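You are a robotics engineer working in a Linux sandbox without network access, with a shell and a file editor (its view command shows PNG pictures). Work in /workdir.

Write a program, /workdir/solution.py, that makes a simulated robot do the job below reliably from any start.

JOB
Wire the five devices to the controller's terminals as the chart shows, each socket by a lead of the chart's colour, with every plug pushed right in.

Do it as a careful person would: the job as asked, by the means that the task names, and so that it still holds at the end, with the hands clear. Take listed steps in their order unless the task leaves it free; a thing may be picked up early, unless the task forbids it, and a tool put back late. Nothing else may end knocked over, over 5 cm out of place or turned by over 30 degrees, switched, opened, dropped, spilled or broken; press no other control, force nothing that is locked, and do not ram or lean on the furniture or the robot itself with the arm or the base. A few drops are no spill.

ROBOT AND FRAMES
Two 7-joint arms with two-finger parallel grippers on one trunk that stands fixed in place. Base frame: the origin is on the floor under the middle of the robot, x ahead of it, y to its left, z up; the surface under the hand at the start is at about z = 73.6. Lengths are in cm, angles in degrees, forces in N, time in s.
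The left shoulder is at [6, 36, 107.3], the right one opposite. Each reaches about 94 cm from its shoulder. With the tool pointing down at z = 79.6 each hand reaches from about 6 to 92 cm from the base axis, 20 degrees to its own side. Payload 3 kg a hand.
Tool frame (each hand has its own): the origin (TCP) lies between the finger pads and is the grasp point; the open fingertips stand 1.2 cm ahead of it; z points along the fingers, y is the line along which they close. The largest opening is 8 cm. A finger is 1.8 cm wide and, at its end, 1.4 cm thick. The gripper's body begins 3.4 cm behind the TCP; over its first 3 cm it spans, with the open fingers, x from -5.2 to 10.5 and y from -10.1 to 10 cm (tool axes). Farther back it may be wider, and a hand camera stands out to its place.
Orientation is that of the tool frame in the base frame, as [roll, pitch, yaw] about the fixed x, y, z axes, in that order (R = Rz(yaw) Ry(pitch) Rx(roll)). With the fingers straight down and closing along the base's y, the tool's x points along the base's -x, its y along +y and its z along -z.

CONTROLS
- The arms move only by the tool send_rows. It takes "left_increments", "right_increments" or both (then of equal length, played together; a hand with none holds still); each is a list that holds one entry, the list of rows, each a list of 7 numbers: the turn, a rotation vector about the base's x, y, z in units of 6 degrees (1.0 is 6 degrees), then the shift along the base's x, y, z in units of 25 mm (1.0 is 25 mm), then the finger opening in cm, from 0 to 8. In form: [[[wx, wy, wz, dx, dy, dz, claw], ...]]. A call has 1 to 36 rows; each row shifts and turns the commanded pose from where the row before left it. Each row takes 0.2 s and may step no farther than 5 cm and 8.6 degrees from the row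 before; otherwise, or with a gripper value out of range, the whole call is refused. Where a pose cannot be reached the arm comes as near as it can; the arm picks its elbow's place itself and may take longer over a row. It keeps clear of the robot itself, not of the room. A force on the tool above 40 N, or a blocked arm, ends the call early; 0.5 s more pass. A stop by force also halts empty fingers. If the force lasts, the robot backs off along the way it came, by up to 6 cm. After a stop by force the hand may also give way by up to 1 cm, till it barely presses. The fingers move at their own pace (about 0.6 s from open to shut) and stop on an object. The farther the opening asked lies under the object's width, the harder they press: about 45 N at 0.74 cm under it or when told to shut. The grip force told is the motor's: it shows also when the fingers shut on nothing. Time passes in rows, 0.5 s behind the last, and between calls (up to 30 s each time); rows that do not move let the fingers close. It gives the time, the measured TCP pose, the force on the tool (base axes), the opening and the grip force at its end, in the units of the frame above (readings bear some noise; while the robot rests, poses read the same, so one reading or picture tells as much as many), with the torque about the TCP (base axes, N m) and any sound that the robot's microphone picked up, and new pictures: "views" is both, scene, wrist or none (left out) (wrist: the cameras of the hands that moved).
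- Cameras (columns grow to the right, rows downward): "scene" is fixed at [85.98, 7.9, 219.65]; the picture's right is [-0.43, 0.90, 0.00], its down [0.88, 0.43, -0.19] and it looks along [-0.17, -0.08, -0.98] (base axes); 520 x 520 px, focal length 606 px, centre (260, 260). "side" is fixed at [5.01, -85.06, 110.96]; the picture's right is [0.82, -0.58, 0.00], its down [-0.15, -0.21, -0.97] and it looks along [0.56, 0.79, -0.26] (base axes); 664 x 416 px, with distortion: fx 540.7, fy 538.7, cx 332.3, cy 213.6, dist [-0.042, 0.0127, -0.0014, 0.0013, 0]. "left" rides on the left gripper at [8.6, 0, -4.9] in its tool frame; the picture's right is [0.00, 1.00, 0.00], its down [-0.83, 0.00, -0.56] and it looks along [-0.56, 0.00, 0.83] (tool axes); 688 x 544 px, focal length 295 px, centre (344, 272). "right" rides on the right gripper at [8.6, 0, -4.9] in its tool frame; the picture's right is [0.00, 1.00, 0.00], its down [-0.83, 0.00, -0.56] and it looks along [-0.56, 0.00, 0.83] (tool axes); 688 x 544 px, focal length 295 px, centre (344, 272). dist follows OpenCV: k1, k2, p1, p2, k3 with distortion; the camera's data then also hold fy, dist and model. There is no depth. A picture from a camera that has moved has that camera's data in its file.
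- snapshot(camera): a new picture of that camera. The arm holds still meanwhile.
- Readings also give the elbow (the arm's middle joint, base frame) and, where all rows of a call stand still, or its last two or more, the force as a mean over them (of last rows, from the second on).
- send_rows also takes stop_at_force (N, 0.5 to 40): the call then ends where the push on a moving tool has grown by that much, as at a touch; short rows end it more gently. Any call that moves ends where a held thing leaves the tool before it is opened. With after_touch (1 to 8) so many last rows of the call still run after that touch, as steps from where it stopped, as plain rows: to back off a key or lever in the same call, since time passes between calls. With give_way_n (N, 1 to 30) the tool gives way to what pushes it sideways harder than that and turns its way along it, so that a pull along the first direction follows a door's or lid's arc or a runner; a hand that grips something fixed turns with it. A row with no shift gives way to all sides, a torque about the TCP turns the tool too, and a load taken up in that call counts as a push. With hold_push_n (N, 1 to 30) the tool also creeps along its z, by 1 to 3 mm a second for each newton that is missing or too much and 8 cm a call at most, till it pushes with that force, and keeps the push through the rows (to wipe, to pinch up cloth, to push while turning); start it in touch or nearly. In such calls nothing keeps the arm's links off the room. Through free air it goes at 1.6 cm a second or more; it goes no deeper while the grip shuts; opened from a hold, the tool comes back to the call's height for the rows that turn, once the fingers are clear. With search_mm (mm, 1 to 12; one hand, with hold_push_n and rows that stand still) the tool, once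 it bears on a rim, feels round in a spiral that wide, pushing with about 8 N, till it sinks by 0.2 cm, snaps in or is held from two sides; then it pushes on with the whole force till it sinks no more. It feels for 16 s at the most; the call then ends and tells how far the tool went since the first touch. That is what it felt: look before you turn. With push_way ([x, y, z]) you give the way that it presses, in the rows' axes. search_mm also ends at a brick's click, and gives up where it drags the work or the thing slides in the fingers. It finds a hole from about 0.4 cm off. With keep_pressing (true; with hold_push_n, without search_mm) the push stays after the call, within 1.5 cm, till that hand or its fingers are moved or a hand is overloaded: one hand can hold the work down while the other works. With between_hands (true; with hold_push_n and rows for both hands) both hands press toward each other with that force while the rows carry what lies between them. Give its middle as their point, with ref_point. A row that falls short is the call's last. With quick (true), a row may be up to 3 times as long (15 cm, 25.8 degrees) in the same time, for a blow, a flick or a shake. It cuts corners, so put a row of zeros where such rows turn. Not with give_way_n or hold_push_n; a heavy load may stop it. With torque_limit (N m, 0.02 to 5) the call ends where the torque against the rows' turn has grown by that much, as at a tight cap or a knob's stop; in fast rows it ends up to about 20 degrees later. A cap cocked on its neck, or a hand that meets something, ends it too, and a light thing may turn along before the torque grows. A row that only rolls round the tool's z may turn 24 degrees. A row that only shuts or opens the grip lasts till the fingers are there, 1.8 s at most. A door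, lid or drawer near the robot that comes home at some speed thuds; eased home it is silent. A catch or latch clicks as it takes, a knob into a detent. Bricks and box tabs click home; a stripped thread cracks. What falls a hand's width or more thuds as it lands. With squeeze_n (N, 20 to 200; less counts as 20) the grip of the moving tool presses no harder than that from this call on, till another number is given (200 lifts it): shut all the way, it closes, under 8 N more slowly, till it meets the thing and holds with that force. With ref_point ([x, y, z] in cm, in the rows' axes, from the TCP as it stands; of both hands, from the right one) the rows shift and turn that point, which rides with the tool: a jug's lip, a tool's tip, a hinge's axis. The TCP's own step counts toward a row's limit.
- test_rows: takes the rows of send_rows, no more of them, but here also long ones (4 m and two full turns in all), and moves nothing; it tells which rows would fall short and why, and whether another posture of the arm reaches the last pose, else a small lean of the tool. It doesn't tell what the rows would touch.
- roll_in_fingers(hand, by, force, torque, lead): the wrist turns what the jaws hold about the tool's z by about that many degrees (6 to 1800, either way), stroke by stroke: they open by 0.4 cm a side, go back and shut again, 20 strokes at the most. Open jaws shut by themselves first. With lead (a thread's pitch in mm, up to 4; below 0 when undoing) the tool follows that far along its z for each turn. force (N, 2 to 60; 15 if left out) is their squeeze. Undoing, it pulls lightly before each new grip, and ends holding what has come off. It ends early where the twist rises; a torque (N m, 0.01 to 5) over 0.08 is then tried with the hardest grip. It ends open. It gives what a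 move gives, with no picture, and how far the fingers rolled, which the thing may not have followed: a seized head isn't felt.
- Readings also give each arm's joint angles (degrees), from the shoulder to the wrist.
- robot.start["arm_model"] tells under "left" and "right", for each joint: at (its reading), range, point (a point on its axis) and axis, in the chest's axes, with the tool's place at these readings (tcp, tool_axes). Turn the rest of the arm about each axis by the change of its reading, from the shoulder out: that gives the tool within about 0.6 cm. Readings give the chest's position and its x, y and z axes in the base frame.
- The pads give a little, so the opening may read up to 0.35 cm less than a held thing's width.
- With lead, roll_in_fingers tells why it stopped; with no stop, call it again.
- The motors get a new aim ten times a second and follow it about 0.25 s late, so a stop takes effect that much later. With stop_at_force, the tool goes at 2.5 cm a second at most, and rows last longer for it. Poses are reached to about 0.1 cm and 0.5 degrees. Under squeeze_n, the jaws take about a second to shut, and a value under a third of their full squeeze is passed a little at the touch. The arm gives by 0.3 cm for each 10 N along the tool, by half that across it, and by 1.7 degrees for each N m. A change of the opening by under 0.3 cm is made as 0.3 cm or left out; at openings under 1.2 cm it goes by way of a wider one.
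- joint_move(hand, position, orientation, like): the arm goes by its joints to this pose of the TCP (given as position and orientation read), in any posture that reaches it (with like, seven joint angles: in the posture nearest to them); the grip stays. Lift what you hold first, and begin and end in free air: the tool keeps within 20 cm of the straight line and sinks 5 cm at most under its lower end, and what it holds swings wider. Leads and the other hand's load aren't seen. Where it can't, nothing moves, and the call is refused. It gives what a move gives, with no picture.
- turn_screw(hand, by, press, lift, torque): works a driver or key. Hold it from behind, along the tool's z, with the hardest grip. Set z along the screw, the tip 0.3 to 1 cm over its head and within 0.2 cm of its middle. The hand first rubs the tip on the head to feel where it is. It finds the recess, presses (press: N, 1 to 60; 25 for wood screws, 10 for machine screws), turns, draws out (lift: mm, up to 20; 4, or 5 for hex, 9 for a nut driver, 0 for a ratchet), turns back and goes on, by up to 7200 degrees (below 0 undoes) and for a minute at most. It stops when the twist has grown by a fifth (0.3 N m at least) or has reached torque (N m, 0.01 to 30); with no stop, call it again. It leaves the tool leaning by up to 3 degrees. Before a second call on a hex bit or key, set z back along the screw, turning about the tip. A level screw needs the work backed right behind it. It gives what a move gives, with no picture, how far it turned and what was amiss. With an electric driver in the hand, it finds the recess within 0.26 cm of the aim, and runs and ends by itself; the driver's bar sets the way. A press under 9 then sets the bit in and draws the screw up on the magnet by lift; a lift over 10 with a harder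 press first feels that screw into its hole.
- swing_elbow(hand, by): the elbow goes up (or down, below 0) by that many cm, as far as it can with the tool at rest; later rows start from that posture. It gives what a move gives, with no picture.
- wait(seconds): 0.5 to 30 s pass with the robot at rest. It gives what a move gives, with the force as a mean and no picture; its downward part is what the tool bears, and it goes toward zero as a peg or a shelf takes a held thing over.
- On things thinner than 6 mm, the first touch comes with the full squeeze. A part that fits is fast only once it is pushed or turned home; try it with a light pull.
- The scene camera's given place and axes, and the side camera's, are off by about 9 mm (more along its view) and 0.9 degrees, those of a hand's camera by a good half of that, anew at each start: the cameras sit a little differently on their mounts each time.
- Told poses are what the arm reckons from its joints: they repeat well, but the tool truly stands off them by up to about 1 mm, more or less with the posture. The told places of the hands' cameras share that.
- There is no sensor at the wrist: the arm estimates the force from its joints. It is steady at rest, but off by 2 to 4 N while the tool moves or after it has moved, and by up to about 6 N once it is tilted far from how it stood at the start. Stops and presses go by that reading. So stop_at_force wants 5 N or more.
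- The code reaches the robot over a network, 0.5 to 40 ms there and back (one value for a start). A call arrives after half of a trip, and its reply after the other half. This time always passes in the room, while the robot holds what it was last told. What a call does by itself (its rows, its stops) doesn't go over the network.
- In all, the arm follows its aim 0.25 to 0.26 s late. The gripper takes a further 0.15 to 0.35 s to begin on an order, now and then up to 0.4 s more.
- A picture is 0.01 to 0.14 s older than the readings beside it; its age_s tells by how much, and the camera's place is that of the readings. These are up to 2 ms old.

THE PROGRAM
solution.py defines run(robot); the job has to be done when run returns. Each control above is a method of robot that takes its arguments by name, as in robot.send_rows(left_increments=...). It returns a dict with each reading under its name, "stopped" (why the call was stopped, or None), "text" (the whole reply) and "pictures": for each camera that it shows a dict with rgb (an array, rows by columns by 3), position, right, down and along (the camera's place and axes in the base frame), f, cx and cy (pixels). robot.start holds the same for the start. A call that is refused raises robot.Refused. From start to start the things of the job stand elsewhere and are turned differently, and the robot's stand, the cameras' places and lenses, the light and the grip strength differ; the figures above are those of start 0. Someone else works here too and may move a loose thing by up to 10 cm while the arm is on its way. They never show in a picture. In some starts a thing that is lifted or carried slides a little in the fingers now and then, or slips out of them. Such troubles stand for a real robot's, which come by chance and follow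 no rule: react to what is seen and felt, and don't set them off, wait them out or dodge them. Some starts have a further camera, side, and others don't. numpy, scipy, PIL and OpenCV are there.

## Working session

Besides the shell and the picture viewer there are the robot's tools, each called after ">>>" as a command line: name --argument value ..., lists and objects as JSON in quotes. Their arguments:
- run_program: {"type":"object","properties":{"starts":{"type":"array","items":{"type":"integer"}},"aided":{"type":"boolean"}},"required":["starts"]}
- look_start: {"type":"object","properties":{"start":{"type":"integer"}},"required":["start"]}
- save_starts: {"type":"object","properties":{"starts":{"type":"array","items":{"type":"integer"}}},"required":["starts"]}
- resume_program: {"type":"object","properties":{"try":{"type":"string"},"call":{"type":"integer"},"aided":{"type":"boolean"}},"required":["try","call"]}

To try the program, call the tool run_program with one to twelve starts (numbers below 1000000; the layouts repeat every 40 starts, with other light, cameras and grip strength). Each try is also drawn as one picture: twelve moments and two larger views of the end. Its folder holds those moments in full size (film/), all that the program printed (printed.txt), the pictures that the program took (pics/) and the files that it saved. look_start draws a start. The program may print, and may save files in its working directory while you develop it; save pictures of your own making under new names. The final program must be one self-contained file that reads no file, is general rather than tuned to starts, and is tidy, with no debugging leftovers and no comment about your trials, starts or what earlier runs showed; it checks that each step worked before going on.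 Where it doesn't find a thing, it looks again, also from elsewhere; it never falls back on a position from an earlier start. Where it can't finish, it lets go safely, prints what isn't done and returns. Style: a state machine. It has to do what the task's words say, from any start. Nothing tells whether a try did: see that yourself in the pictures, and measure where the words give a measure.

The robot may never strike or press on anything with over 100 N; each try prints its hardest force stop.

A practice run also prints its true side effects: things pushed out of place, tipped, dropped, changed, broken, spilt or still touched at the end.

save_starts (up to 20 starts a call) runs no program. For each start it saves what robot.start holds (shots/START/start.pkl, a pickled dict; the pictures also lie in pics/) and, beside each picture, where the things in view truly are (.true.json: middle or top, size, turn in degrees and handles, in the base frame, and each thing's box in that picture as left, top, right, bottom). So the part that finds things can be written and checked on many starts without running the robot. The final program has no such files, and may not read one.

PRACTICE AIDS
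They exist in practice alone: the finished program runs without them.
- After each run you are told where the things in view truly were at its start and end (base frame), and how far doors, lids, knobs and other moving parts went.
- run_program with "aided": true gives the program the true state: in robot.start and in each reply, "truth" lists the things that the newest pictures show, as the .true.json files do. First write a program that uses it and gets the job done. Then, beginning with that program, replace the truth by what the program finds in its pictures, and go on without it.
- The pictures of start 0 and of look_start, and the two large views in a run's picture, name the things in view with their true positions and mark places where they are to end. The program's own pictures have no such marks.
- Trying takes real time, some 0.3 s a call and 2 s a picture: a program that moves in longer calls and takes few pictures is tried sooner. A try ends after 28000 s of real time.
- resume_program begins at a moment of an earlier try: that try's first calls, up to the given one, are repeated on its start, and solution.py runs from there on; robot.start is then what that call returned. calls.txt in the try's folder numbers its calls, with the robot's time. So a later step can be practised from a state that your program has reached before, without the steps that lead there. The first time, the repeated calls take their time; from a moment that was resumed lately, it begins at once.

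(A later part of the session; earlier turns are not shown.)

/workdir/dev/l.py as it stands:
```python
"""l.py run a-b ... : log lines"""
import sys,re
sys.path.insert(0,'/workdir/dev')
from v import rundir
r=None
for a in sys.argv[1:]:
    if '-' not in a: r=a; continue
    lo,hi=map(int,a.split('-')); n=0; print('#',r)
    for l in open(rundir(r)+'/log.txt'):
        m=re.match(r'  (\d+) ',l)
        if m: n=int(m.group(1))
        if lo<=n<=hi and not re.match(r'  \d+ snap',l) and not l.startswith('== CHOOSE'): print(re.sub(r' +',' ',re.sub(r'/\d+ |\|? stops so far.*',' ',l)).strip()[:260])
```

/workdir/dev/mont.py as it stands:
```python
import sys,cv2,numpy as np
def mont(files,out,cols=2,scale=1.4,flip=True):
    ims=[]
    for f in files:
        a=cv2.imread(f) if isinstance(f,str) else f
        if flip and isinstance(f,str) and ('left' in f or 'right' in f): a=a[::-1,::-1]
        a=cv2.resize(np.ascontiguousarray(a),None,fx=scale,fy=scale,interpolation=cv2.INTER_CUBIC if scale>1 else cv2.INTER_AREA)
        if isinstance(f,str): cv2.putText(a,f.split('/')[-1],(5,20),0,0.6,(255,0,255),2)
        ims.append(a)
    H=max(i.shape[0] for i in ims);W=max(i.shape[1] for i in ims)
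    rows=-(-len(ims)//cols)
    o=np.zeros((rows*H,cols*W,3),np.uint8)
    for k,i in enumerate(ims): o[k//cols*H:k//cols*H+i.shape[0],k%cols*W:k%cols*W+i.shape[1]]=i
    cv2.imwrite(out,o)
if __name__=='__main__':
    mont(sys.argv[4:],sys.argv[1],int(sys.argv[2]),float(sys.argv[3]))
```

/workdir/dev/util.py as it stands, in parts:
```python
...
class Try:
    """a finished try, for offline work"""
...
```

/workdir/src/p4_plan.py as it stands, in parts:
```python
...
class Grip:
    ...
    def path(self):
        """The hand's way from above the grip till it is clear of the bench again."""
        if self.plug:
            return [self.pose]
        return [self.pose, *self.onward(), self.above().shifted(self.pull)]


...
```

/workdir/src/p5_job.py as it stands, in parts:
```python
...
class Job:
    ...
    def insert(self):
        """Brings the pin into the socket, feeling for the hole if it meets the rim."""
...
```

>>> run_program --starts '[0,9,11,12,14,15,16,17,20,23,10,2]'

```text
start 0: the program ran to its end; ended at 1352 s after 742 calls; force stops 0; side effects: none; picture: runs/024_start0/film.png
truly, at the start (base frame, cm): red patch lead middle [48.2, 14.8, 73.9]; red plug middle [48.6, 4.9, 74.3], turned 120.0 degrees; red plug middle [51.9, 5.6, 74.3], turned 153.0 degrees; red patch lead middle [82.3, 28.0, 73.9]; red plug middle [80.7, 18.8, 74.3], turned -173.0 degrees; red plug middle [84.3, 17.7, 74.3], turned 157.0 degrees; yellow patch lead middle [53.1, 27.3, 73.9]; yellow plug middle [52.4, 18.3, 74.3], turned -165.0 degrees; yellow plug middle [54.3, 16.8, 74.3], turned 162.0 degrees; yellow patch lead middle [42.3, -31.0, 73.9]; yellow plug middle [42.7, -19.9, 74.3], turned 153.0 degrees; yellow plug middle [43.1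, -23.8, 74.8], turned 112.0 degrees; green patch lead middle [61.5, 35.8, 73.9]; green plug middle [57.6, 26.8, 74.3], turned -8.0 degrees; green plug middle [61.9, 25.5, 74.3], turned 165.0 degrees; green patch lead middle [54.9, -36.4, 73.9]
truly, at the end (base frame, cm): red patch lead middle [61.0, 7.0, 77.1]; red plug middle [70.1, 9.2, 84.0], turned -92.0 degrees; red plug middle [63.5, 9.5, 77.0], turned 102.0 degrees; red patch lead middle [58.8, 2.5, 79.9]; red plug middle [69.9, 5.4, 84.0], turned -107.0 degrees; red plug middle [62.8, -5.6, 77.0], turned 86.0 degrees; yellow patch lead middle [59.2, 1.4, 77.4]; yellow plug middle [69.7, 1.6, 84.0], turned -102.0 degrees; yellow plug middle [63.3, 5.7, 77.0], turned 83.0 degrees; yellow patch lead middle [58.2, -3.3, 81.0]; yellow plug middle [62.6, -9.4, 77.0], turned -94.0 degrees; yellow plug middle [69.5, -2.2, 84.0], turned 85.0 degrees; green patch lead middle [57.0, -11.7, 81.3]; green plug middle [69.1, -9.7, 84.0], turned -97.0 degrees; green plug middle [62.4, -13.2, 77.0], turned 101.0 degrees; green patch lead middle [60.1, -4.4, 77.3]
All ten leads are plugged in as the chart shows.
tries {'D1': 3, 'D2': 2, 'D4': 2, 'D5': 2, 'T3': 2} sounds {'snap', 'pop'} clock 1352.1 gaps {'D2': 0.06, 'D5': 0.04, 'T0': -0.01, 'T6': 0.04, 'D8': 0.04, 'T3': 0.06, 'T9': -0.01, 'D1': 0.04, 'D7': 0.04, 'T2': 0.06, 'D4': 0.03, 'T5': 0.07, 'T8': 0.05, 'D0': 0.0, 'T1': 0.03, 'D3': 0.07, 'D9': 0.08, 'T4': 0.03, 'D6': 0.03, 'T7': 0.01}

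start 9: the program ran to its end; ended at 1592 s after 858 calls; force stops 0; side effects: none; picture: runs/024_start9/film.png
truly, at the start (base frame, cm): red patch lead middle [44.8, 20.9, 74.3]; red plug middle [45.4, 11.1, 74.6], turned 161.0 degrees; red plug middle [48.7, 11.9, 74.6], turned 32.0 degrees; red patch lead middle [66.3, 42.7, 74.3]; red plug middle [65.6, 33.0, 74.6], turned -18.0 degrees; red plug middle [71.4, 34.4, 74.6], turned 128.0 degrees; yellow patch lead middle [53.7, 23.4, 74.9]; yellow plug middle [55.3, 17.1, 74.6], turned -21.0 degrees; yellow plug middle [58.5, 16.1, 74.6], turned -15.0 degrees; yellow patch lead middle [44.5, -19.3, 74.3]; yellow plug middle [46.6, -9.9, 74.6], turned -28.0 degrees; yellow plug middle [51.4, -11.6, 74.6], turned -32.0 degrees; green patch lead middle [48.8, 33.0, 74.3]; green plug middle [50.6, 23.3, 74.6], turned -168.0 degrees; green plug middle [53.8, 24.5, 74.6], turned 22.0 degrees; green patch lead middle [51.3, -33.9, 74.4]
truly, at the end (base frame, cm): red patch lead middle [55.9, 17.6, 77.5]; red plug middle [64.8, 21.5, 83.8], turned -82.0 degrees; red plug middle [58.7, 20.3, 77.3], turned 89.0 degrees; red patch lead middle [55.7, 12.3, 80.3]; red plug middle [65.5, 18.0, 83.8], turned -88.0 degrees; red plug middle [61.4, 6.3, 77.2], turned 100.0 degrees; yellow patch lead middle [63.1, 3.5, 81.5]; yellow plug middle [66.8, 10.9, 83.8], turned -80.0 degrees; yellow plug middle [62.0, 2.8, 77.2], turned 101.0 degrees; yellow patch lead middle [56.4, 11.7, 77.5]; yellow plug middle [59.4, 16.8, 77.2], turned -77.0 degrees; yellow plug middle [66.1, 14.5, 83.8], turned 100.0 degrees; green patch lead middle [57.5, 6.3, 77.4]; green plug middle [67.5, 7.4, 83.8], turned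 -88.0 degrees; green plug middle [60.0, 13.3, 77.2], turned 105.0 degrees; green patch lead middle [57.7, -1.5, 82.0]
Not plugged right in: device 5B, terminal 10
tries {'D0': 6, 'T0': 6, 'D1': 6, 'T2': 6, 'D2': 6, 'T4': 6, 'D3': 6, 'T7': 6, 'D4': 6, 'T1': 6, 'D5': 6, 'T3': 6, 'D6': 6, 'T5': 6, 'D7': 6, 'T8': 6, 'D8': 6, 'T6': 6, 'D9': 16, 'T9': 6} sounds {'pop', 'snap'} clock 1591.7 gaps {'D1': 0.04, 'D7': 0.11, 'T2': 0.05, 'D4': 0.04, 'D0': -0.01, 'T5': 0.04, 'T1': 0.05, 'D3': 0.04, 'T8': 0.1, 'T4': 0.07, 'D6': 0.08, 'D2': 0.04, 'T7': 0.04, 'D5': 0.04, 'T0': -0.01, 'T6': 0.05, 'D8': 0.06, 'T3': 0.05}

start 11: the program ran to its end; ended at 1591 s after 2199 calls; force stops 0; side effects: none; picture: runs/024_start11/film.png
truly, at the start (base frame, cm): red patch lead middle [34.9, 33.0, 73.3]; red plug middle [33.4, 22.0, 73.6], turned 9.0 degrees; red plug middle [43.3, 26.5, 73.6], turned -144.0 degrees; red patch lead middle [67.9, 44.9, 73.3]; red plug middle [62.8, 36.6, 73.6], turned 157.0 degrees; red plug middle [66.9, 34.9, 73.6], turned 158.0 degrees; yellow patch lead middle [45.5, 34.8, 73.3]; yellow plug middle [49.4, 25.7, 73.6], turned 178.0 degrees; yellow plug middle [52.2, 27.5, 73.6], turned -147.0 degrees; yellow patch lead middle [43.8, -20.7, 73.3]; yellow plug middle [41.3, -10.7, 73.6], turned 166.0 degrees; yellow plug middle [44.8, -11.4, 73.6], turned -167.0 degrees; green patch lead middle [49.4, 45.8, 73.4]; green plug middle [47.8, 36.9, 73.6], turned -172.0 degrees; green plug middle [50.7, 35.5, 73.6], turned -180.0 degrees; green patch lead middle [50.0, -12.4, 73.3]
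truly, at the end (base frame, cm): red patch lead middle [51.5, 22.9, 76.3]; red plug middle [59.5, 26.9, 82.8], turned -73.0 degrees; red plug middle [53.4, 25.9, 76.2], turned 123.0 degrees; red patch lead middle [67.9, 44.9, 73.3]; red plug middle [62.8, 36.6, 73.6], turned 157.0 degrees; red plug middle [66.9, 34.9, 73.6], turned 158.0 degrees; yellow patch lead middle [34.6, 42.2, 73.3]; yellow plug middle [37.8, 32.9, 73.6], turned -146.0 degrees; yellow plug middle [43.3, 36.3, 73.6], turned -133.0 degrees; yellow patch lead middle [42.2, 20.0, 74.0]; yellow plug middle [54.0, 22.4, 76.2], turned 81.0 degrees; yellow plug middle [44.2, 8.6, 73.6], turned 29.0 degrees; green patch lead middle [49.5, 45.8, 73.4]; green plug middle [47.6, 36.6, 73.6], turned -176.0 degrees; green plug middle [50.7, 35.6, 73.6], turned -180.0 degrees; green patch lead middle [52.5, 11.5, 76.5]
Not plugged right in: terminal 3, device 3A, terminal 2, device 3B, terminal 4, device 5A, terminal 7, device 5B, terminal 10
tries {'D0': 6, 'T0': 6, 'D1': 12, 'T2': 12, 'D2': 6, 'T4': 6, 'D3': 6, 'T7': 6, 'D4': 16, 'T1': 6, 'D5': 13, 'T3': 6, 'D6': 6, 'T5': 6, 'D7': 6, 'T8': 6, 'D8': 16, 'T6': 6, 'D9': 16, 'T9': 6} sounds {'snap'} clock 1590.9 gaps {'D1': 0.06, 'D7': 0.0, 'D0': -0.09, 'T5': 0.07, 'D3': 0.07, 'T8': 0.06, 'T4': 0.04, 'D6': 0.04, 'D2': 0.07, 'T7': 0.1, 'T0': -0.08}

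start 12: the program ran to its end; ended at 1158 s after 637 calls; force stops 0; side effects: none; picture: runs/024_start12/film.png
truly, at the start (base frame, cm): red patch lead middle [51.8, 33.8, 73.9]; red plug middle [42.5, 31.7, 74.1], turned 127.0 degrees; red plug middle [48.2, 23.4, 74.1], turned -172.0 degrees; red patch lead middle [72.0, 38.8, 74.0]; red plug middle [72.6, 28.5, 74.1], turned 4.0 degrees; red plug middle [76.6, 30.6, 74.1], turned 13.0 degrees; yellow patch lead middle [43.9, 22.3, 73.8]; yellow plug middle [47.9, 13.3, 74.1], turned -160.0 degrees; yellow plug middle [50.7, 15.2, 74.1], turned -155.0 degrees; yellow patch lead middle [61.0, -18.9, 73.8]; yellow plug middle [57.1, -9.9, 74.1], turned -178.0 degrees; yellow plug middle [60.4, -9.1, 74.1], turned 177.0 degrees; green patch lead middle [53.4, 30.9, 73.8]; green plug middle [57.4, 21.9, 74.1], turned 120.0 degrees; green plug middle [60.2, 23.9, 74.1], turned 32.0 degrees; green patch lead middle [59.2, -28.4, 73.8]
truly, at the end (base frame, cm): red patch lead middle [57.7, 16.8, 78.2]; red plug middle [68.9, 17.5, 83.1], turned 100.0 degrees; red plug middle [62.8, 17.4, 76.6], turned -101.0 degrees; red patch lead middle [58.5, 10.2, 79.8]; red plug middle [69.0, 14.0, 83.2], turned -84.0 degrees; red plug middle [63.2, 3.3, 76.7], turned 85.0 degrees; yellow patch lead middle [60.9, 8.6, 76.7]; yellow plug middle [69.1, 10.5, 83.2], turned -81.0 degrees; yellow plug middle [62.9, 13.9, 76.6], turned 97.0 degrees; yellow patch lead middle [58.3, 5.3, 80.4]; yellow plug middle [63.3, -0.2, 76.7], turned -89.0 degrees; yellow plug middle [69.2, 7.0, 83.1], turned 88.0 degrees; green patch lead middle [57.7, -2.3, 80.8]; green plug middle [69.4, -0.1, 83.1], turned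 -95.0 degrees; green plug middle [63.4, -3.7, 76.6], turned 95.0 degrees; green patch lead middle [59.9, 3.3, 76.9]
All ten leads are plugged in as the chart shows.
tries {'D5': 2} sounds {'snap'} clock 1158.2 gaps {'D2': 0.03, 'D5': 0.05, 'T0': 0.0, 'T6': 0.06, 'D8': 0.01, 'T3': 0.05, 'T9': -0.02, 'D1': 0.02, 'D7': 0.02, 'T2': 0.0, 'D4': 0.01, 'T5': 0.04, 'T8': 0.0, 'D0': 0.01, 'T1': 0.01, 'D3': 0.03, 'D9': 0.04, 'T4': -0.01, 'D6': 0.02, 'T7': 0.04}

start 14: the program ran to its end; ended at 1429 s after 880 calls; force stops 1, the hardest at 43 N; side effects: none; picture: runs/024_start14/film.png
truly, at the start (base frame, cm): red patch lead middle [40.0, 8.2, 75.1]; red plug middle [35.1, 0.4, 75.4], turned -19.0 degrees; red plug middle [38.7, -2.2, 75.4], turned 147.0 degrees; red patch lead middle [63.0, 18.4, 75.1]; red plug middle [63.7, 8.5, 75.4], turned 136.0 degrees; red plug middle [67.0, 9.3, 75.4], turned 114.0 degrees; yellow patch lead middle [44.9, 5.2, 75.1]; yellow plug middle [44.4, -4.9, 75.4], turned 22.0 degrees; yellow plug middle [49.7, -3.1, 75.4], turned -142.0 degrees; yellow patch lead middle [29.6, -38.9, 75.1]; yellow plug middle [21.5, -34.4, 75.4], turned 8.0 degrees; yellow plug middle [26.6, -27.8, 75.4], turned 33.0 degrees; green patch lead middle [50.7, 16.3, 75.1]; green plug middle [45.2, 7.5, 75.4], turned -177.0 degrees; green plug middle [52.4, 5.9, 75.4], turned 169.0 degrees; green patch lead middle [35.3, -35.2, 75.1]
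truly, at the end (base frame, cm): red patch lead middle [50.1, -1.4, 79.6]; red plug middle [59.3, 1.2, 85.0], turned -102.0 degrees; red plug middle [52.9, 2.5, 78.1], turned 95.0 degrees; red patch lead middle [47.0, -3.9, 81.2]; red plug middle [58.5, -2.5, 85.0], turned -102.0 degrees; red plug middle [49.8, -12.1, 78.1], turned -97.0 degrees; yellow patch lead middle [46.9, -4.2, 78.5]; yellow plug middle [57.7, -6.2, 85.0], turned -105.0 degrees; yellow plug middle [52.1, -1.1, 78.1], turned -105.0 degrees; yellow patch lead middle [45.4, -8.4, 80.1]; yellow plug middle [56.9, -9.8, 85.0], turned -100.0 degrees; yellow plug middle [49.0, -15.8, 78.1], turned -97.0 degrees; green patch lead middle [46.3, -10.4, 78.3]; green plug middle [56.2, -13.5, 85.0], turned -104.0 degrees; green plug middle [51.3, -4.8, 78.1], turned 84.0 degrees; green patch lead middle [43.5, -15.9, 82.6]
All ten leads are plugged in as the chart shows.
tries {'D0': 2, 'D3': 3, 'D5': 8, 'T3': 2} sounds {'pop', 'thud', 'snap'} clock 1428.7 gaps {'D2': 0.03, 'D5': 0.02, 'T0': -0.05, 'T6': 0.03, 'D8': 0.01, 'T3': 0.01, 'T9': -0.05, 'D1': -0.02, 'D7': 0.02, 'T2': 0.04, 'D4': 0.01, 'T5': 0.02, 'T8': 0.05, 'D0': 0.0, 'T1': 0.0, 'D3': 0.0, 'D9': 0.02, 'T4': 0.01, 'D6': 0.01, 'T7': -0.01}

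start 15: the program ran to its end; ended at 1477 s after 818 calls; force stops 0; side effects: none; picture: runs/024_start15/film.png
truly, at the start (base frame, cm): red patch lead middle [43.5, 22.6, 73.8]; red plug middle [41.6, 13.1, 73.7], turned 68.0 degrees; red plug middle [44.9, 12.8, 73.7], turned 5.0 degrees; red patch lead middle [59.1, 45.7, 73.4]; red plug middle [59.6, 35.7, 73.7], turned 93.0 degrees; red plug middle [62.9, 36.5, 73.7], turned 148.0 degrees; yellow patch lead middle [34.5, 30.7, 73.4]; yellow plug middle [39.8, 22.1, 73.7], turned -138.0 degrees; yellow plug middle [42.3, 24.4, 73.7], turned -152.0 degrees; yellow patch lead middle [53.4, -18.4, 73.4]; yellow plug middle [50.9, -8.4, 73.7], turned -172.0 degrees; yellow plug middle [55.7, -10.0, 73.7], turned -175.0 degrees; green patch lead middle [48.0, 34.8, 73.4]; green plug middle [47.2, 25.0, 73.7], turned 105.0 degrees; green plug middle [50.6, 25.1, 73.7], turned 94.0 degrees; green patch lead middle [44.6, -29.3, 73.4]
truly, at the end (base frame, cm): red patch lead middle [48.4, 19.0, 76.9]; red plug middle [58.1, 22.3, 83.5], turned -76.0 degrees; red plug middle [51.7, 21.0, 76.5], turned -79.0 degrees; red patch lead middle [49.0, 13.0, 79.4]; red plug middle [58.8, 18.5, 83.4], turned -114.0 degrees; red plug middle [54.6, 6.2, 76.5], turned 46.0 degrees; yellow patch lead middle [51.1, 11.6, 76.5]; yellow plug middle [59.6, 14.9, 83.4], turned -78.0 degrees; yellow plug middle [52.4, 17.3, 76.5], turned 104.0 degrees; yellow patch lead middle [51.0, 4.0, 78.9]; yellow plug middle [55.4, 2.5, 76.5], turned -77.0 degrees; yellow plug middle [60.3, 11.1, 83.4], turned 85.0 degrees; green patch lead middle [51.7, -2.8, 81.0]; green plug middle [61.8, 3.7, 83.4],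 turned -84.0 degrees; green plug middle [56.1, -1.2, 76.5], turned 97.0 degrees; green patch lead middle [51.7, 6.3, 76.6]
All ten leads are plugged in as the chart shows.
tries {'D0': 2, 'D1': 3, 'D5': 2, 'D6': 4, 'D7': 2} sounds {'snap', 'thud'} clock 1477.3 gaps {'D2': 0.04, 'D5': 0.06, 'T0': -0.06, 'T6': 0.07, 'D8': 0.04, 'T3': 0.06, 'T9': 0.01, 'D1': 0.07, 'D7': 0.06, 'T2': 0.08, 'D4': 0.04, 'T5': 0.08, 'T8': 0.05, 'D0': 0.0, 'T1': 0.04, 'D3': 0.04, 'D9': 0.07, 'T4': 0.03, 'D6': 0.04, 'T7': 0.08}

start 16: the program ran to its end; ended at 1304 s after 726 calls; force stops 0; side effects: none; picture: runs/024_start16/film.png
truly, at the start (base frame, cm): red patch lead middle [50.8, 25.6, 73.5]; red plug middle [51.9, 15.9, 73.8], turned 111.0 degrees; red plug middle [55.2, 16.5, 73.8], turned 101.0 degrees; red patch lead middle [76.6, 47.6, 73.5]; red plug middle [67.1, 43.0, 73.8], turned -59.0 degrees; red plug middle [73.0, 38.0, 73.8], turned 142.0 degrees; yellow patch lead middle [39.0, 25.6, 73.4]; yellow plug middle [44.8, 16.9, 73.8], turned -155.0 degrees; yellow plug middle [45.3, 19.0, 73.8], turned -151.0 degrees; yellow patch lead middle [67.1, -14.5, 73.8]; yellow plug middle [60.3, -7.4, 73.8], turned 42.0 degrees; yellow plug middle [63.1, -5.4, 73.8], turned -112.0 degrees; green patch lead middle [51.8, 33.4, 73.5]; green plug middle [54.9, 23.9, 73.8], turned 98.0 degrees; green plug middle [57.9, 25.6, 73.8], turned 82.0 degrees; green patch lead middle [59.8, -27.6, 73.5]
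truly, at the end (base frame, cm): red patch lead middle [56.2, 21.1, 77.1]; red plug middle [66.5, 24.3, 83.4], turned -76.0 degrees; red plug middle [60.1, 23.1, 76.5], turned -115.0 degrees; red patch lead middle [57.1, 14.8, 79.7]; red plug middle [67.2, 20.6, 83.4], turned -79.0 degrees; red plug middle [62.8, 8.3, 76.5], turned -89.0 degrees; yellow patch lead middle [59.5, 13.7, 76.6]; yellow plug middle [67.9, 16.9, 83.4], turned -77.0 degrees; yellow plug middle [60.8, 19.4, 76.5], turned 113.0 degrees; yellow patch lead middle [57.7, 9.2, 80.6]; yellow plug middle [63.6, 4.6, 76.5], turned 102.0 degrees; yellow plug middle [68.6, 13.2, 83.4], turned 100.0 degrees; green patch lead middle [58.6, 4.1, 80.5]; green plug middle [70.0, 5.9, 83.4], turned -81.0 degrees; green plug middle [64.2, 1.0, 76.5], turned 93.0 degrees; green patch lead middle [60.2, 8.2, 76.6]
All ten leads are plugged in as the chart shows.
tries {'D0': 2, 'D1': 2, 'D5': 2, 'D6': 2, 'D8': 2} sounds {'snap'} clock 1304.0 gaps {'D2': 0.01, 'D5': 0.01, 'T0': -0.06, 'T6': 0.04, 'D8': 0.01, 'T3': 0.01, 'T9': -0.07, 'D1': -0.01, 'D7': 0.04, 'T2': 0.01, 'D4': 0.02, 'T5': 0.03, 'T8': 0.06, 'D0': 0.0, 'T1': -0.04, 'D3': 0.02, 'D9': 0.03, 'T4': -0.03, 'D6': 0.03, 'T7': 0.02}

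start 17: the program ran to its end; ended at 1337 s after 725 calls; force stops 0; side effects: none; picture: runs/024_start17/film.png
truly, at the start (base frame, cm): red patch lead middle [42.7, 19.7, 74.1]; red plug middle [39.5, 10.5, 74.4], turned 77.0 degrees; red plug middle [42.9, 9.9, 74.4], turned 0.0 degrees; red patch lead middle [57.9, 40.3, 74.1]; red plug middle [57.2, 30.6, 74.4], turned 161.0 degrees; red plug middle [60.5, 30.9, 74.4], turned 20.0 degrees; yellow patch lead middle [39.5, 27.9, 74.1]; yellow plug middle [37.8, 18.2, 74.4], turned 10.0 degrees; yellow plug middle [43.0, 18.4, 74.4], turned -156.0 degrees; yellow patch lead middle [42.5, -23.7, 74.1]; yellow plug middle [40.6, -16.5, 74.4], turned -143.0 degrees; yellow plug middle [45.0, -14.3, 74.4], turned 27.0 degrees; green patch lead middle [38.6, 41.1, 74.1]; green plug middle [42.3, 30.7, 74.4], turned 25.0 degrees; green plug middle [44.8, 35.2, 74.4], turned -151.0 degrees; green patch lead middle [52.0, -36.0, 74.1]
truly, at the end (base frame, cm): red patch lead middle [48.7, 13.0, 76.9]; red plug middle [56.3, 17.4, 83.5], turned -33.0 degrees; red plug middle [50.3, 16.1, 77.0], turned 116.0 degrees; red patch lead middle [47.4, 8.4, 79.9]; red plug middle [57.1, 14.0, 83.5], turned -77.0 degrees; red plug middle [53.4, 2.3, 77.0], turned 101.0 degrees; yellow patch lead middle [48.1, 3.5, 80.9]; yellow plug middle [58.6, 7.1, 83.5], turned 158.0 degrees; yellow plug middle [54.1, -1.2, 77.0], turned 102.0 degrees; yellow patch lead middle [48.7, 15.0, 80.3]; yellow plug middle [51.0, 12.6, 77.0], turned 105.0 degrees; yellow plug middle [57.8, 10.5, 83.5], turned -75.0 degrees; green patch lead middle [50.5, -7.1, 80.3]; green plug middle [60.9, -3.3, 83.5], turned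 -80.0 degrees; green plug middle [56.4, -11.5, 77.0], turned -73.0 degrees; green patch lead middle [49.3, -4.9, 81.3]
All ten leads are plugged in as the chart shows.
tries {'D0': 3, 'D1': 2, 'D5': 2} sounds {'snap'} clock 1337.4 gaps {'D2': 0.01, 'D5': 0.01, 'T0': -0.09, 'T6': 0.03, 'D8': 0.0, 'T3': 0.04, 'T9': -0.04, 'D1': 0.0, 'D7': -0.03, 'T2': 0.01, 'D4': -0.01, 'T5': 0.03, 'T8': -0.05, 'D0': -0.11, 'T1': -0.02, 'D3': 0.02, 'D9': -0.01, 'T4': -0.01, 'D6': 0.03, 'T7': 0.01}

start 20: the program ran to its end; ended at 1707 s after 931 calls; force stops 4, the hardest at 62 N; side effects: none; picture: runs/024_start20/film.png
truly, at the start (base frame, cm): red patch lead middle [35.8, 50.3, 74.0]; red plug middle [34.6, 37.8, 74.2], turned -179.0 degrees; red plug middle [45.0, 46.8, 74.3], turned -2.0 degrees; red patch lead middle [61.8, 61.8, 73.9]; red plug middle [62.2, 52.3, 74.2], turned -160.0 degrees; red plug middle [67.3, 53.2, 74.2], turned -139.0 degrees; yellow patch lead middle [48.1, 41.0, 74.5]; yellow plug middle [50.2, 36.3, 74.2], turned 150.0 degrees; yellow plug middle [53.5, 35.4, 74.2], turned 163.0 degrees; yellow patch lead middle [58.3, 1.2, 73.9]; yellow plug middle [55.1, 8.5, 74.2], turned -141.0 degrees; yellow plug middle [57.6, 10.8, 74.2], turned 46.0 degrees; green patch lead middle [42.9, 53.1, 73.9]; green plug middle [49.1, 44.1, 74.2], turned 54.0 degrees; green plug middle [51.6, 49.9, 74.2], turned -121.0 degrees; green patch lead middle [44.6, -6.1, 73.9]
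truly, at the end (base frame, cm): red patch lead middle [58.2, 35.8, 83.0]; red plug middle [60.7, 40.7, 83.6], turned 105.0 degrees; red plug middle [54.5, 39.2, 76.9], turned -92.0 degrees; red patch lead middle [52.0, 31.4, 79.3]; red plug middle [61.4, 37.1, 83.6], turned 107.0 degrees; red plug middle [58.0, 25.0, 76.9], turned -75.0 degrees; yellow patch lead middle [58.2, 33.5, 82.0]; yellow plug middle [62.5, 33.6, 83.6], turned 108.0 degrees; yellow plug middle [55.4, 35.6, 76.9], turned 104.0 degrees; yellow patch lead middle [53.1, 26.3, 78.9]; yellow plug middle [58.9, 21.4, 76.9], turned -85.0 degrees; yellow plug middle [63.4, 30.0, 83.6], turned 101.0 degrees; green patch lead middle [54.5, 24.5, 77.1]; green plug middle [64.2, 26.5, 83.6], turned -79.0 degrees; green plug middle [56.3, 32.1, 76.9], turned 109.0 degrees; green patch lead middle [56.2, 15.9, 80.5]
All ten leads are plugged in as the chart shows.
tries {'D0': 4, 'T2': 5, 'T1': 2, 'D5': 3, 'D6': 2, 'D7': 2, 'D8': 2, 'D9': 5} sounds {'snap'} clock 1706.7 gaps {'D2': -0.03, 'D5': -0.03, 'T0': -0.1, 'T6': -0.05, 'D8': -0.01, 'T3': -0.02, 'T9': -0.05, 'D1': -0.1, 'D7': 0.04, 'T2': 0.06, 'D4': -0.03, 'T5': 0.01, 'T8': -0.04, 'D0': -0.04, 'T1': 0.18, 'D3': -0.03, 'D9': 0.03, 'T4': -0.03, 'D6': -0.08, 'T7': -0.03}

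start 23: the program ran to its end; ended at 1458 s after 775 calls; force stops 2, the hardest at 50 N; side effects: none; picture: runs/024_start23/film.png
truly, at the start (base frame, cm): red patch lead middle [60.8, 6.9, 73.7]; red plug middle [54.9, -0.8, 73.8], turned -29.0 degrees; red plug middle [57.9, -2.5, 73.8], turned -29.0 degrees; red patch lead middle [86.3, 18.1, 73.5]; red plug middle [82.1, 8.8, 73.8], turned -2.0 degrees; red plug middle [88.2, 8.0, 73.8], turned 168.0 degrees; yellow patch lead middle [52.7, 10.3, 73.5]; yellow plug middle [44.8, 4.0, 73.8], turned 143.0 degrees; yellow plug middle [51.5, -0.5, 73.8], turned 156.0 degrees; yellow patch lead middle [42.4, -45.9, 73.5]; yellow plug middle [37.3, -37.5, 73.8], turned -148.0 degrees; yellow plug middle [39.3, -36.6, 73.8], turned -168.0 degrees; green patch lead middle [64.0, 18.6, 73.5]; green plug middle [61.4, 8.5, 73.8], turned 143.0 degrees; green plug middle [67.8, 9.3, 73.8], turned -173.0 degrees; green patch lead middle [49.1, -31.0, 73.5]
truly, at the end (base frame, cm): red patch lead middle [61.2, 0.3, 78.0]; red plug middle [71.5, -0.3, 83.3], turned -81.0 degrees; red plug middle [65.1, 0.9, 76.5], turned 113.0 degrees; red patch lead middle [59.2, -5.5, 79.5]; red plug middle [70.8, -4.0, 83.3], turned -101.0 degrees; red plug middle [62.3, -13.6, 76.5], turned -75.0 degrees; yellow patch lead middle [61.0, -7.3, 76.7]; yellow plug middle [70.1, -7.6, 83.3], turned -102.0 degrees; yellow plug middle [64.5, -2.7, 76.5], turned 93.0 degrees; yellow patch lead middle [58.2, -10.6, 80.2]; yellow plug middle [61.6, -17.3, 76.5], turned 79.0 degrees; yellow plug middle [69.3, -11.3, 83.3], turned 77.0 degrees; green patch lead middle [55.7, -18.7, 80.6]; green plug middle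 [67.9, -18.5, 83.3], turned -115.0 degrees; green plug middle [60.9, -20.9, 76.5], turned 88.0 degrees; green patch lead middle [59.3, -12.7, 76.6]
All ten leads are plugged in as the chart shows.
tries {'D0': 2, 'D1': 4, 'D2': 2, 'D4': 2, 'D5': 2, 'D7': 3, 'T8': 2} sounds {'snap'} clock 1458.0 gaps {'D2': 0.02, 'D5': -0.01, 'T0': -0.1, 'T6': -0.04, 'D8': -0.03, 'T3': -0.02, 'T9': -0.07, 'D1': -0.01, 'D7': -0.03, 'T2': -0.01, 'D4': 0.0, 'T5': 0.01, 'T8': -0.01, 'D0': 0.01, 'T1': -0.07, 'D3': 0.0, 'D9': 0.01, 'T4': -0.04, 'D6': -0.01, 'T7': -0.07}

start 10: the program ran to its end; ended at 1333 s after 734 calls; force stops 0; side effects: none; picture: runs/024_start10/film.png
truly, at the start (base frame, cm): red patch lead middle [57.7, 6.5, 75.2]; red plug middle [52.1, 0.1, 75.5], turned -33.0 degrees; red plug middle [51.8, -2.4, 75.5], turned -42.0 degrees; red patch lead middle [76.1, 15.7, 75.5]; red plug middle [77.8, 4.9, 75.5], turned 18.0 degrees; red plug middle [84.0, 9.6, 75.5], turned -137.0 degrees; yellow patch lead middle [46.3, 10.7, 75.2]; yellow plug middle [44.3, -0.1, 75.5], turned 88.0 degrees; yellow plug middle [50.6, 2.3, 75.5], turned -177.0 degrees; yellow patch lead middle [42.0, -29.2, 75.2]; yellow plug middle [46.9, -21.3, 75.5], turned -6.0 degrees; yellow plug middle [49.0, -25.8, 75.5], turned 173.0 degrees; green patch lead middle [63.5, 25.4, 75.2]; green plug middle [57.7, 15.9, 75.5], turned 12.0 degrees; green plug middle [66.1, 15.8, 75.5], turned -1.0 degrees; green patch lead middle [45.1, -49.1, 75.2]
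truly, at the end (base frame, cm): red patch lead middle [58.4, 1.0, 78.6]; red plug middle [69.0, -0.4, 85.1], turned -128.0 degrees; red plug middle [62.7, 1.2, 78.2], turned 78.0 degrees; red patch lead middle [56.6, -5.0, 81.1]; red plug middle [68.1, -4.0, 85.1], turned -105.0 degrees; red plug middle [59.2, -13.3, 78.2], turned 96.0 degrees; yellow patch lead middle [54.8, -10.3, 82.3]; yellow plug middle [66.3, -11.3, 85.1], turned -106.0 degrees; yellow plug middle [58.3, -16.9, 78.2], turned 78.0 degrees; yellow patch lead middle [59.8, 0.5, 81.9]; yellow plug middle [61.9, -2.5, 78.2], turned 76.0 degrees; yellow plug middle [67.2, -7.6, 85.1], turned 64.0 degrees; green patch lead middle [56.7, -12.3, 78.2]; green plug middle [65.4, -14.9, 85.1], turned -96.0 degrees; green plug middle [61.0, -6.1, 78.2], turned 82.0 degrees; green patch lead middle [52.4, -17.7, 82.5]
All ten leads are plugged in as the chart shows.
tries {'D0': 2, 'D3': 2, 'D4': 2} sounds {'snap'} clock 1333.0 gaps {'D2': 0.05, 'D5': 0.05, 'T0': 0.02, 'T6': 0.04, 'D8': 0.03, 'T3': 0.06, 'T9': 0.01, 'D1': 0.05, 'D7': 0.04, 'T2': 0.1, 'D4': 0.04, 'T5': 0.08, 'T8': 0.03, 'D0': 0.04, 'T1': 0.03, 'D3': 0.06, 'D9': 0.05, 'T4': -0.0, 'D6': 0.05, 'T7': 0.01}

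start 2: the program ran to its end; ended at 1292 s after 693 calls; force stops 0; side effects: none; picture: runs/024_start2/film.png
truly, at the start (base frame, cm): red patch lead middle [54.0, 26.4, 74.4]; red plug middle [48.6, 18.1, 74.7], turned 126.0 degrees; red plug middle [51.7, 16.8, 74.7], turned 8.0 degrees; red patch lead middle [71.6, 43.6, 74.7]; red plug middle [76.4, 34.7, 74.8], turned -48.0 degrees; red plug middle [79.3, 37.6, 74.7], turned 36.0 degrees; yellow patch lead middle [63.2, 34.7, 74.4]; yellow plug middle [59.1, 25.7, 74.7], turned 161.0 degrees; yellow plug middle [62.3, 24.8, 74.7], turned 151.0 degrees; yellow patch lead middle [51.5, -16.8, 74.4]; yellow plug middle [51.6, -6.4, 74.7], turned 148.0 degrees; yellow plug middle [55.2, -8.1, 74.7], turned 173.0 degrees; green patch lead middle [61.1, 43.3, 74.5]; green plug middle [57.0, 34.2, 74.7], turned -37.0 degrees; green plug middle [62.7, 33.6, 74.8], turned -90.0 degrees; green patch lead middle [62.6, -17.0, 74.4]
truly, at the end (base frame, cm): red patch lead middle [63.6, 20.6, 77.4]; red plug middle [71.7, 24.0, 84.2], turned -78.0 degrees; red plug middle [65.4, 23.5, 77.4], turned 124.0 degrees; red patch lead middle [61.7, 16.0, 80.3]; red plug middle [72.1, 20.4, 84.2], turned -88.0 degrees; red plug middle [66.7, 8.9, 77.4], turned -154.0 degrees; yellow patch lead middle [61.7, 10.5, 81.3]; yellow plug middle [72.7, 13.1, 84.2], turned -87.0 degrees; yellow plug middle [67.1, 5.2, 77.4], turned 94.0 degrees; yellow patch lead middle [64.2, 14.5, 77.5]; yellow plug middle [65.7, 19.8, 77.4], turned -76.0 degrees; yellow plug middle [72.4, 16.7, 84.2], turned 100.0 degrees; green patch lead middle [63.8, 9.4, 77.5]; green plug middle [73.1, 9.4, 84.2], turned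 48.0 degrees; green plug middle [66.1, 16.1, 77.4], turned 103.0 degrees; green patch lead middle [63.1, 6.8, 79.6]
All ten leads are plugged in as the chart shows.
tries {'D5': 2, 'D6': 2, 'D7': 2} sounds {'snap', 'thud'} clock 1292.3 gaps {'D2': 0.02, 'D5': 0.01, 'T0': -0.07, 'T6': 0.02, 'D8': 0.01, 'T3': 0.03, 'T9': 0.01, 'D1': -0.01, 'D7': -0.01, 'T2': -0.02, 'D4': 0.03, 'T5': 0.02, 'T8': -0.04, 'D0': -0.27, 'T1': -0.02, 'D3': 0.01, 'D9': 0.02, 'T4': -0.02, 'D6': 0.01, 'T7': 0.07}
```

```bash
cd /workdir; cp -r src tmp/src024; python3 dev/s.py -b 24.11 | cut -c1-220 | head -50; python3 dev/s.py -b 24.9 | cut -c1-220 | head -30
```

```text
# 024_start11
  D0/1 CLE 26 FIN 28 GRAl10 31 CAR ALI 39 SWE ALI 42 INS PRE * REL 56
  T0/1 FIN 58 GRAl0 61 CAR ALI 68 INS PRE * REL 83 85 87
  D1/1 CLE 89 FIN 91 TUGl19 94 FAR103
  D1/2 CLE FAR105 106 FIN FAR107 108 FAR109 110 FAR111 113 FAR114 GRAr12 FAR116 118 CAR ALI 125 INS PRE * REL 140
  T2/1 FIN FAR142 143 FAR144 145
  D1/3 UNP FAR146
  D1/4 UNP FAR147
  D1/5 UNP FAR148
  D1/6 UNP FAR149
  D1/7 UNP FAR150
  D1/8 UNP FAR151
  D1/9 UNP FAR152
  D1/10 UNP FAR153
  D1/11 UNP FAR154
  D1/12 UNP FAR155
  T2/2 FIN FAR156 157 FAR158 159
  T2/3 FIN FAR160 161 FAR162 163
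  T2/4 FIN FAR164 165 FAR166 167
  T2/5 FIN FAR168 169 FAR170 171
  T2/6 FIN FAR172 173 FAR174 175
  T2/7 FIN FAR176 177 FAR178 179
  T2/8 FIN FAR180 181 FAR182 183
  T2/9 FIN FAR184 185 FAR186 187
  T2/10 FIN FAR188 189 FAR190 191
  T2/11 FIN FAR192 193 FAR194 195
  T2/12 FIN FAR196 197 FAR198 199
  D2/1 CLE FAR200 201 FIN FAR202 203 FAR204 205 FAR206 208 FAR209 GRAr9 FAR211 213 CAR ALI 220 INS PRE * REL 236
  T4/1 FIN FAR240 241 FAR242 246 t13 FAR261 GRAr1 FAR263 265 CAR ALI 272 INS PRE * REL 287 FAR288 290 FAR291 293
  D3/1 CLE FAR295 296 FIN FAR297 298 FAR299 300 FAR301 303 FAR304 TUGr15 FAR306 308 FAR309 FAR311
  D3/2 CLE FAR323 324 FIN FAR325 326 FAR327 328 FAR329 331 FAR332 GRAr11 FAR334 336 CAR ALI 343 INS PRE * REL 358
  T7/1 FIN FAR360 361 FAR362 364 FAR365 GRAr0 FAR367 369 CAR ALI 376 INS PRE * REL 389 FAR390 392 FAR393 395
  D4/1 CLE FAR397 398 FIN FAR399 400 FAR401 402 FAR403 405 FAR406 408
  D4/6 CLE FAR410 411 FIN FAR412 413 FAR414 415 FAR416 418 FAR419 421
  D4/11 CLE FAR423 424 FIN FAR425 426 FAR427 428 FAR429 431 FAR432 434
  D5/1 CLE FAR435 437 FIN FAR438 440 FAR441 443 FAR445 446 FAR447 448 t50
  D5/6 CLE FAR499 501 FIN FAR502 504 FAR505 507 FAR509 510 FAR511 512 t75
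  D5/11 CLE FAR588 590 FIN FAR591 593 FAR594 596 FAR598 599 FAR600 601 t75
  D6/1 CLE FAR677 679 FIN FAR680 TUGr14 FAR682 684 FAR685 FAR687
  D6/2 CLE FAR696 698 FIN FAR699 GRAr12 FAR701 703 CAR ALI 710 INS PRE * REL 723
  T5/1 FIN FAR724 726 t6 FAR734 GRAr1 FAR736 738 CAR ALI 745 INS PRE * REL 760
  D7/1 CLE FAR761 763 FIN FAR765 766 FAR767 768 FAR769 771 FAR772 774 FAR775 TUGr20 FAR777 779 FAR780 FAR782
  D7/2 CLE FAR791 793 FIN FAR795 796 FAR797 798 FAR799 801 FAR802 804 FAR805 GRAr17 FAR807 809 CAR ALI 817 INS PRE * REL 831
  T8/1 FIN FAR832 834 FAR835 GRAr0 FAR837 839 CAR ALI 846 INS PRE * REL 861 FAR862 864 FAR865 867
  D8/1 CLE FAR868 870 FIN FAR871 873 FAR874 876 FAR878 879 FAR880 881 t50
  D8/6 CLE FAR932 934 FIN FAR935 937 FAR938 940 FAR942 943 FAR944 945 t50
  D8/11 CLE FAR996 998 FIN FAR999 1001 FAR1002 1004 FAR1006 1007 FAR1008 1009 t50
  D9/1 CLE FAR1060 1062 FIN FAR1063 1065 FAR1066 1068 FAR1070 1071 FAR1072 1073
  D9/6 CLE FAR1074 1076 FIN FAR1077 1079 FAR1080 1082 FAR1084 1085 FAR1086 1087
  D9/11 CLE FAR1088 1090 FIN FAR1091 1093 FAR1094 1096 FAR1098 1099 FAR1100 1101
# 024_start9
  D1/1 CLE 92 FIN GRAr7 96 CAR ALI 103 INS srch PRE * REL 119 121 123
  D2/1 CLE 150 TUGr4 154
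  T4/1 FIN 203 GRAl0 206 CAR ALI 213 INS srch PRE * REL 235 237 239
  D3/1 CLE 241 FIN GRAr10 245 CAR ALI 252 SWE ALI 255 INS PRE * REL 271
  T7/1 FIN 274 GRAr0 278 CAR ALI 285 INS srch PRE * REL 309 311 313
  D5/1 CLE 384 FIN 386 388 391 TUGl17 394
  T3/1 FIN 443 445
  D5/3 UNP 448 POP457 CAR ALI 465 INS * srch PRE REL 475
  D6/1 CLE 507 FIN TUGr23 510
  D6/2 CLE 522 FIN TUGr21 525
  D6/3 CLE 537 FIN TUGr15 540
  D6/4 CLE 552 FIN GRAr12 555 CAR ALI 562 SWE ALI 565 INS srch PRE * REL 577
  D7/1 CLE 608 FIN 611 GRAl15 614 CAR ALI 622 INS PRE * REL 643 645 649
  T8/1 FIN 652 GRAr0 655 CAR ALI 662 INS srch PRE * REL 681 683 685
  T6/1 FIN 719 GRAr0 722 CAR ALI 729 INS srch PRE * REL 745 747 749
  D9/1 CLE 751 FIN 753 755 758 760
  D9/6 CLE 763 FIN 765 767 770 772
  D9/11 CLE 775 FIN 777 779 782 784
  D9/15 INS 786 788 791 793
  D9/7 CLE 795 FIN 797 799 802 804
  D9/12 CLE 807 FIN 809 811 814 816
  D9/16 INS 818 820 823 825
  D9/7 CLE 827 FIN 829 831 834 836
  D9/12 CLE 839 FIN 841 843 846 848
  D9/16 INS 850 852 855 857 FIN
```

```bash
cd /workdir && python3 dev/l.py 24.11 90-110 | cut -c1-330; python3 - <<'E'
import sys; sys.path.insert(0,'/workdir/dev')
from util import *
T=Try(None,'24.11')
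for n in (90,93,96,100,101,102,103,104,105,107,142):
    r=T.rep[n][2]
    if 'left_joint angles' in r: print(n,T.rep[n][0],r['left_position'],r['left_orientation'],r['left_joint angles'],r['left_elbow'])
print(T.rep[103][2]['text'][:900]); print(T.rep[105][2]['text'][:600])
E
```

```text
# 24.11
90 154.2 l[-2.75 24. 22.32] y0 t-21.0 F[ 1 2 -2] w1.99
== TUG D1 try 1 left cost 19.66 [-11.43 35.54 1.23] y90 t0 yellow [-9.66 2.59 0. ]
93 158.2 l[-5.2 35.5 17.34] y0 t-21.1 F[ 2 1 -2] w1.99
96 163.5 l[-11.4 35.38 8.36] y90 t0.3 F[1 0 0] w1.99
97 166.2 l[-11.39 35.36 3.41] y90 t-0.4 F[1 2 1] w1.99
98 167.7 l[-11.37 35.43 1.58] y90 t0.2 F[ 1 1 -3] w1.99
99 169.0 l[-11.43 35.43 1.25] y90 t0.2 F[ 0 2 -2] w1.99
100 170.1 l[-11.43 35.43 1.25] y90 t0.2 F[ 0 1 -2] w0.27
101 175.6 l[-21.1 37.87 1.77] y90 t0.2 F[-1 1 0] w0.27
102 176.9 l[-21.1 37.88 1.77] y90 t0.2 F[-1 1 0] w1.97
103 178.0 l[-20.9 37.96 4.48] y90 t-0.2 F[1 1 0] w1.97 left hand out of reach, approached as far as the arm can: row 3 (row 3: joint 4, 7 at its end (1 is at the sho
104 178.9 l[-20.9 37.96 4.46] y90 t-0.2 F[1 1 0] w1.97
== CLEAR D1 try 2
105 180.3 l[-19.11 38.25 6.29] y90 t-0.2 F[ 0 0 -2] w1.97 left hand out of reach, approached as far as the arm can: row 1 (row 1: the arm would meet the robot's body; s
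== FIND_LEAD D1 try 2
107 181.7 l[-19.11 38.24 6.29] y90 t-0.2 F[ 0 0 -2] w1.97 left hand out of reach, approached as far as the arm can: row 1 (row 1: the arm would meet the robot's body; s
109 183.1 l[-19.11 38.25 6.29] y90 t-0.2 F[ 0 0 -2] w1.97 left hand out of reach, approached as far as the arm can: row 1 (row 1: the arm would meet the robot's body; s
90 send_rows [50.52, 33.41, 95.34] [-179.6, -21.0, -170.2] [-16.8, 3.6, 18.6, 130.3, 3.7, 66.9, 9.8] [16.22, 36.3, 138.29]
93 send_rows [46.13, 44.32, 90.36] [179.6, -21.1, -169.9] [-22.9, 3.8, 11.5, 138.7, -1.8, 58.6, 0.0] [15.99, 38.42, 138.3]
96 send_rows [40.05, 43.14, 81.38] [-180.0, 0.3, -80.3] [-38.8, 4.8, 24.0, 164.5, -11.7, 11.2, 96.3] [16.0, 39.8, 138.19]
100 send_rows [40.01, 43.19, 74.27] [179.9, 0.2, -79.8] [-13.6, 21.6, -1.9, 160.3, -15.2, -1.9, 100.0] [24.7, 40.8, 133.63]
101 send_rows [30.06, 43.93, 74.79] [-180.0, 0.2, -80.4] [0.6, 21.0, -28.1, 173.0, -39.5, -15.0, 112.3] [24.1, 39.69, 134.21]
102 send_rows [30.06, 43.94, 74.79] [-180.0, 0.2, -80.4] [0.6, 21.0, -28.1, 173.0, -39.5, -15.1, 112.3] [24.1, 39.69, 134.21]
103 send_rows [30.24, 44.06, 77.5] [179.7, -0.2, -80.3] [-9.8, 10.1, -21.4, 174.8, -43.9, -5.4, 112.6] [18.4, 41.2, 137.09]
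104 send_rows [30.24, 44.06, 77.48] [179.7, -0.2, -80.3] [-9.8, 10.2, -21.4, 174.8, -43.9, -5.4, 112.6] [18.4, 41.2, 137.01]
105 send_rows [31.96, 44.65, 79.31] [179.7, -0.2, -80.3] [-54.4, 4.8, 23.5, 173.7, -40.5, 2.9, 109.1] [14.6, 42.4, 138.19]
107 send_rows [31.96, 44.64, 79.31] [179.7, -0.2, -80.3] [-54.4, 4.8, 23.4, 173.7, -40.5, 2.9, 109.2] [14.6, 42.4, 138.19]
142 send_rows [31.94, 44.65, 79.31] [179.7, -0.2, -80.3] [-54.2, 4.8, 23.3, 173.8, -40.3, 2.9, 109.0] [14.6, 42.39, 138.21]
clock: 178.0
left_position: [30.24, 44.06, 77.5]
left_orientation: [179.7, -0.2, -80.3]
left_force: [0.8, 1.3, -0.4]
left_ft_torque: [0.06, 0.09, -0.02]
left_width: 1.97
left_finger_force: 0.0
left_joint angles: [-9.8, 10.1, -21.4, 174.8, -43.9, -5.4, 112.6]
left_elbow: [18.4, 41.2, 137.09]
left hand out of reach, approached as far as the arm can: row 3 (row 3: joint 4, 7 at its end (1 is at the shoulder); short by 1.5 cm and 0.0 degrees)
right_position: [57.0, -46.72, 99.01]
right_orientation: [-179.9, -0.1, -170.1]
right_force: [0.9, 0.1, -0.7]
right_ft_torque: [0.09, 0.25, -0.17]
right_width: 7.96
right_finger_force: 0.0
right_joint angles: [-25.9, 1.3, 14.2, 129.8, -0.6, 49.0, -21.3]
right_elbow: [14.71, -38.01, 138.69]
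left joints allow a turn about the tool's z of: [350.0, 0.0]
chest position: [-0.0, 0.0, 107.3]
chest axes: [[1.0, 0.0001, 0.0], [-0.0001, 1.0, 0.0001], [0.0, -0.0001
clock: 180.3
left_position: [31.96, 44.65, 79.31]
left_orientation: [179.7, -0.2, -80.3]
left_force: [0.2, 0.0, -2.1]
left_ft_torque: [0.15, 0.06, -0.18]
left_width: 1.97
left_finger_force: 0.1
left_joint angles: [-54.4, 4.8, 23.5, 173.7, -40.5, 2.9, 109.1]
left_elbow: [14.6, 42.4, 138.19]
left hand out of reach, approached as far as the arm can: row 1 (row 1: the arm would meet the robot's body; short by 1.8 cm and 0.0 degrees)
right_position: [57.0, -46.71, 99.01]
right_orientation: [-179.9, -0.1, -170.1]
right_force: [0.7, 1.0, 0.2]
right_ft_torque: [0.16, 0.11, -0.14]
right_width: 7.96
rig
```

```bash
cd /workdir && python3 dev/v.py 24.9 3 0.85 507 510 525 540 751 753; python3 dev/l.py 24.9 507-552 | grep -E "^==" | cut -c1-140
```

```text
== FIND_LEAD D6 try 1
== TUG D6 try 1 right cost 23.40 [-18.03 -33.56 1.23] y75 t0 green [ 0. 10. 0.]
== CLEAR D6 try 2
== FIND_LEAD D6 try 2
== TUG D6 try 2 right cost 21.75 [-21.51 -26.77 1.23] y60 t0 green [ 2.83 -2.83 0. ]
== CLEAR D6 try 3
== FIND_LEAD D6 try 3
== TUG D6 try 3 right cost 15.71 [-18.48 -29.49 1.23] y60 t0 green [ 4.95 -4.95 0. ]
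== CLEAR D6 try 4
== FIND_LEAD D6 try 4
== GRASP D6 try 4 right cost 12.80 [-15.26 -21.93 1.37] y78 t0 green None
```

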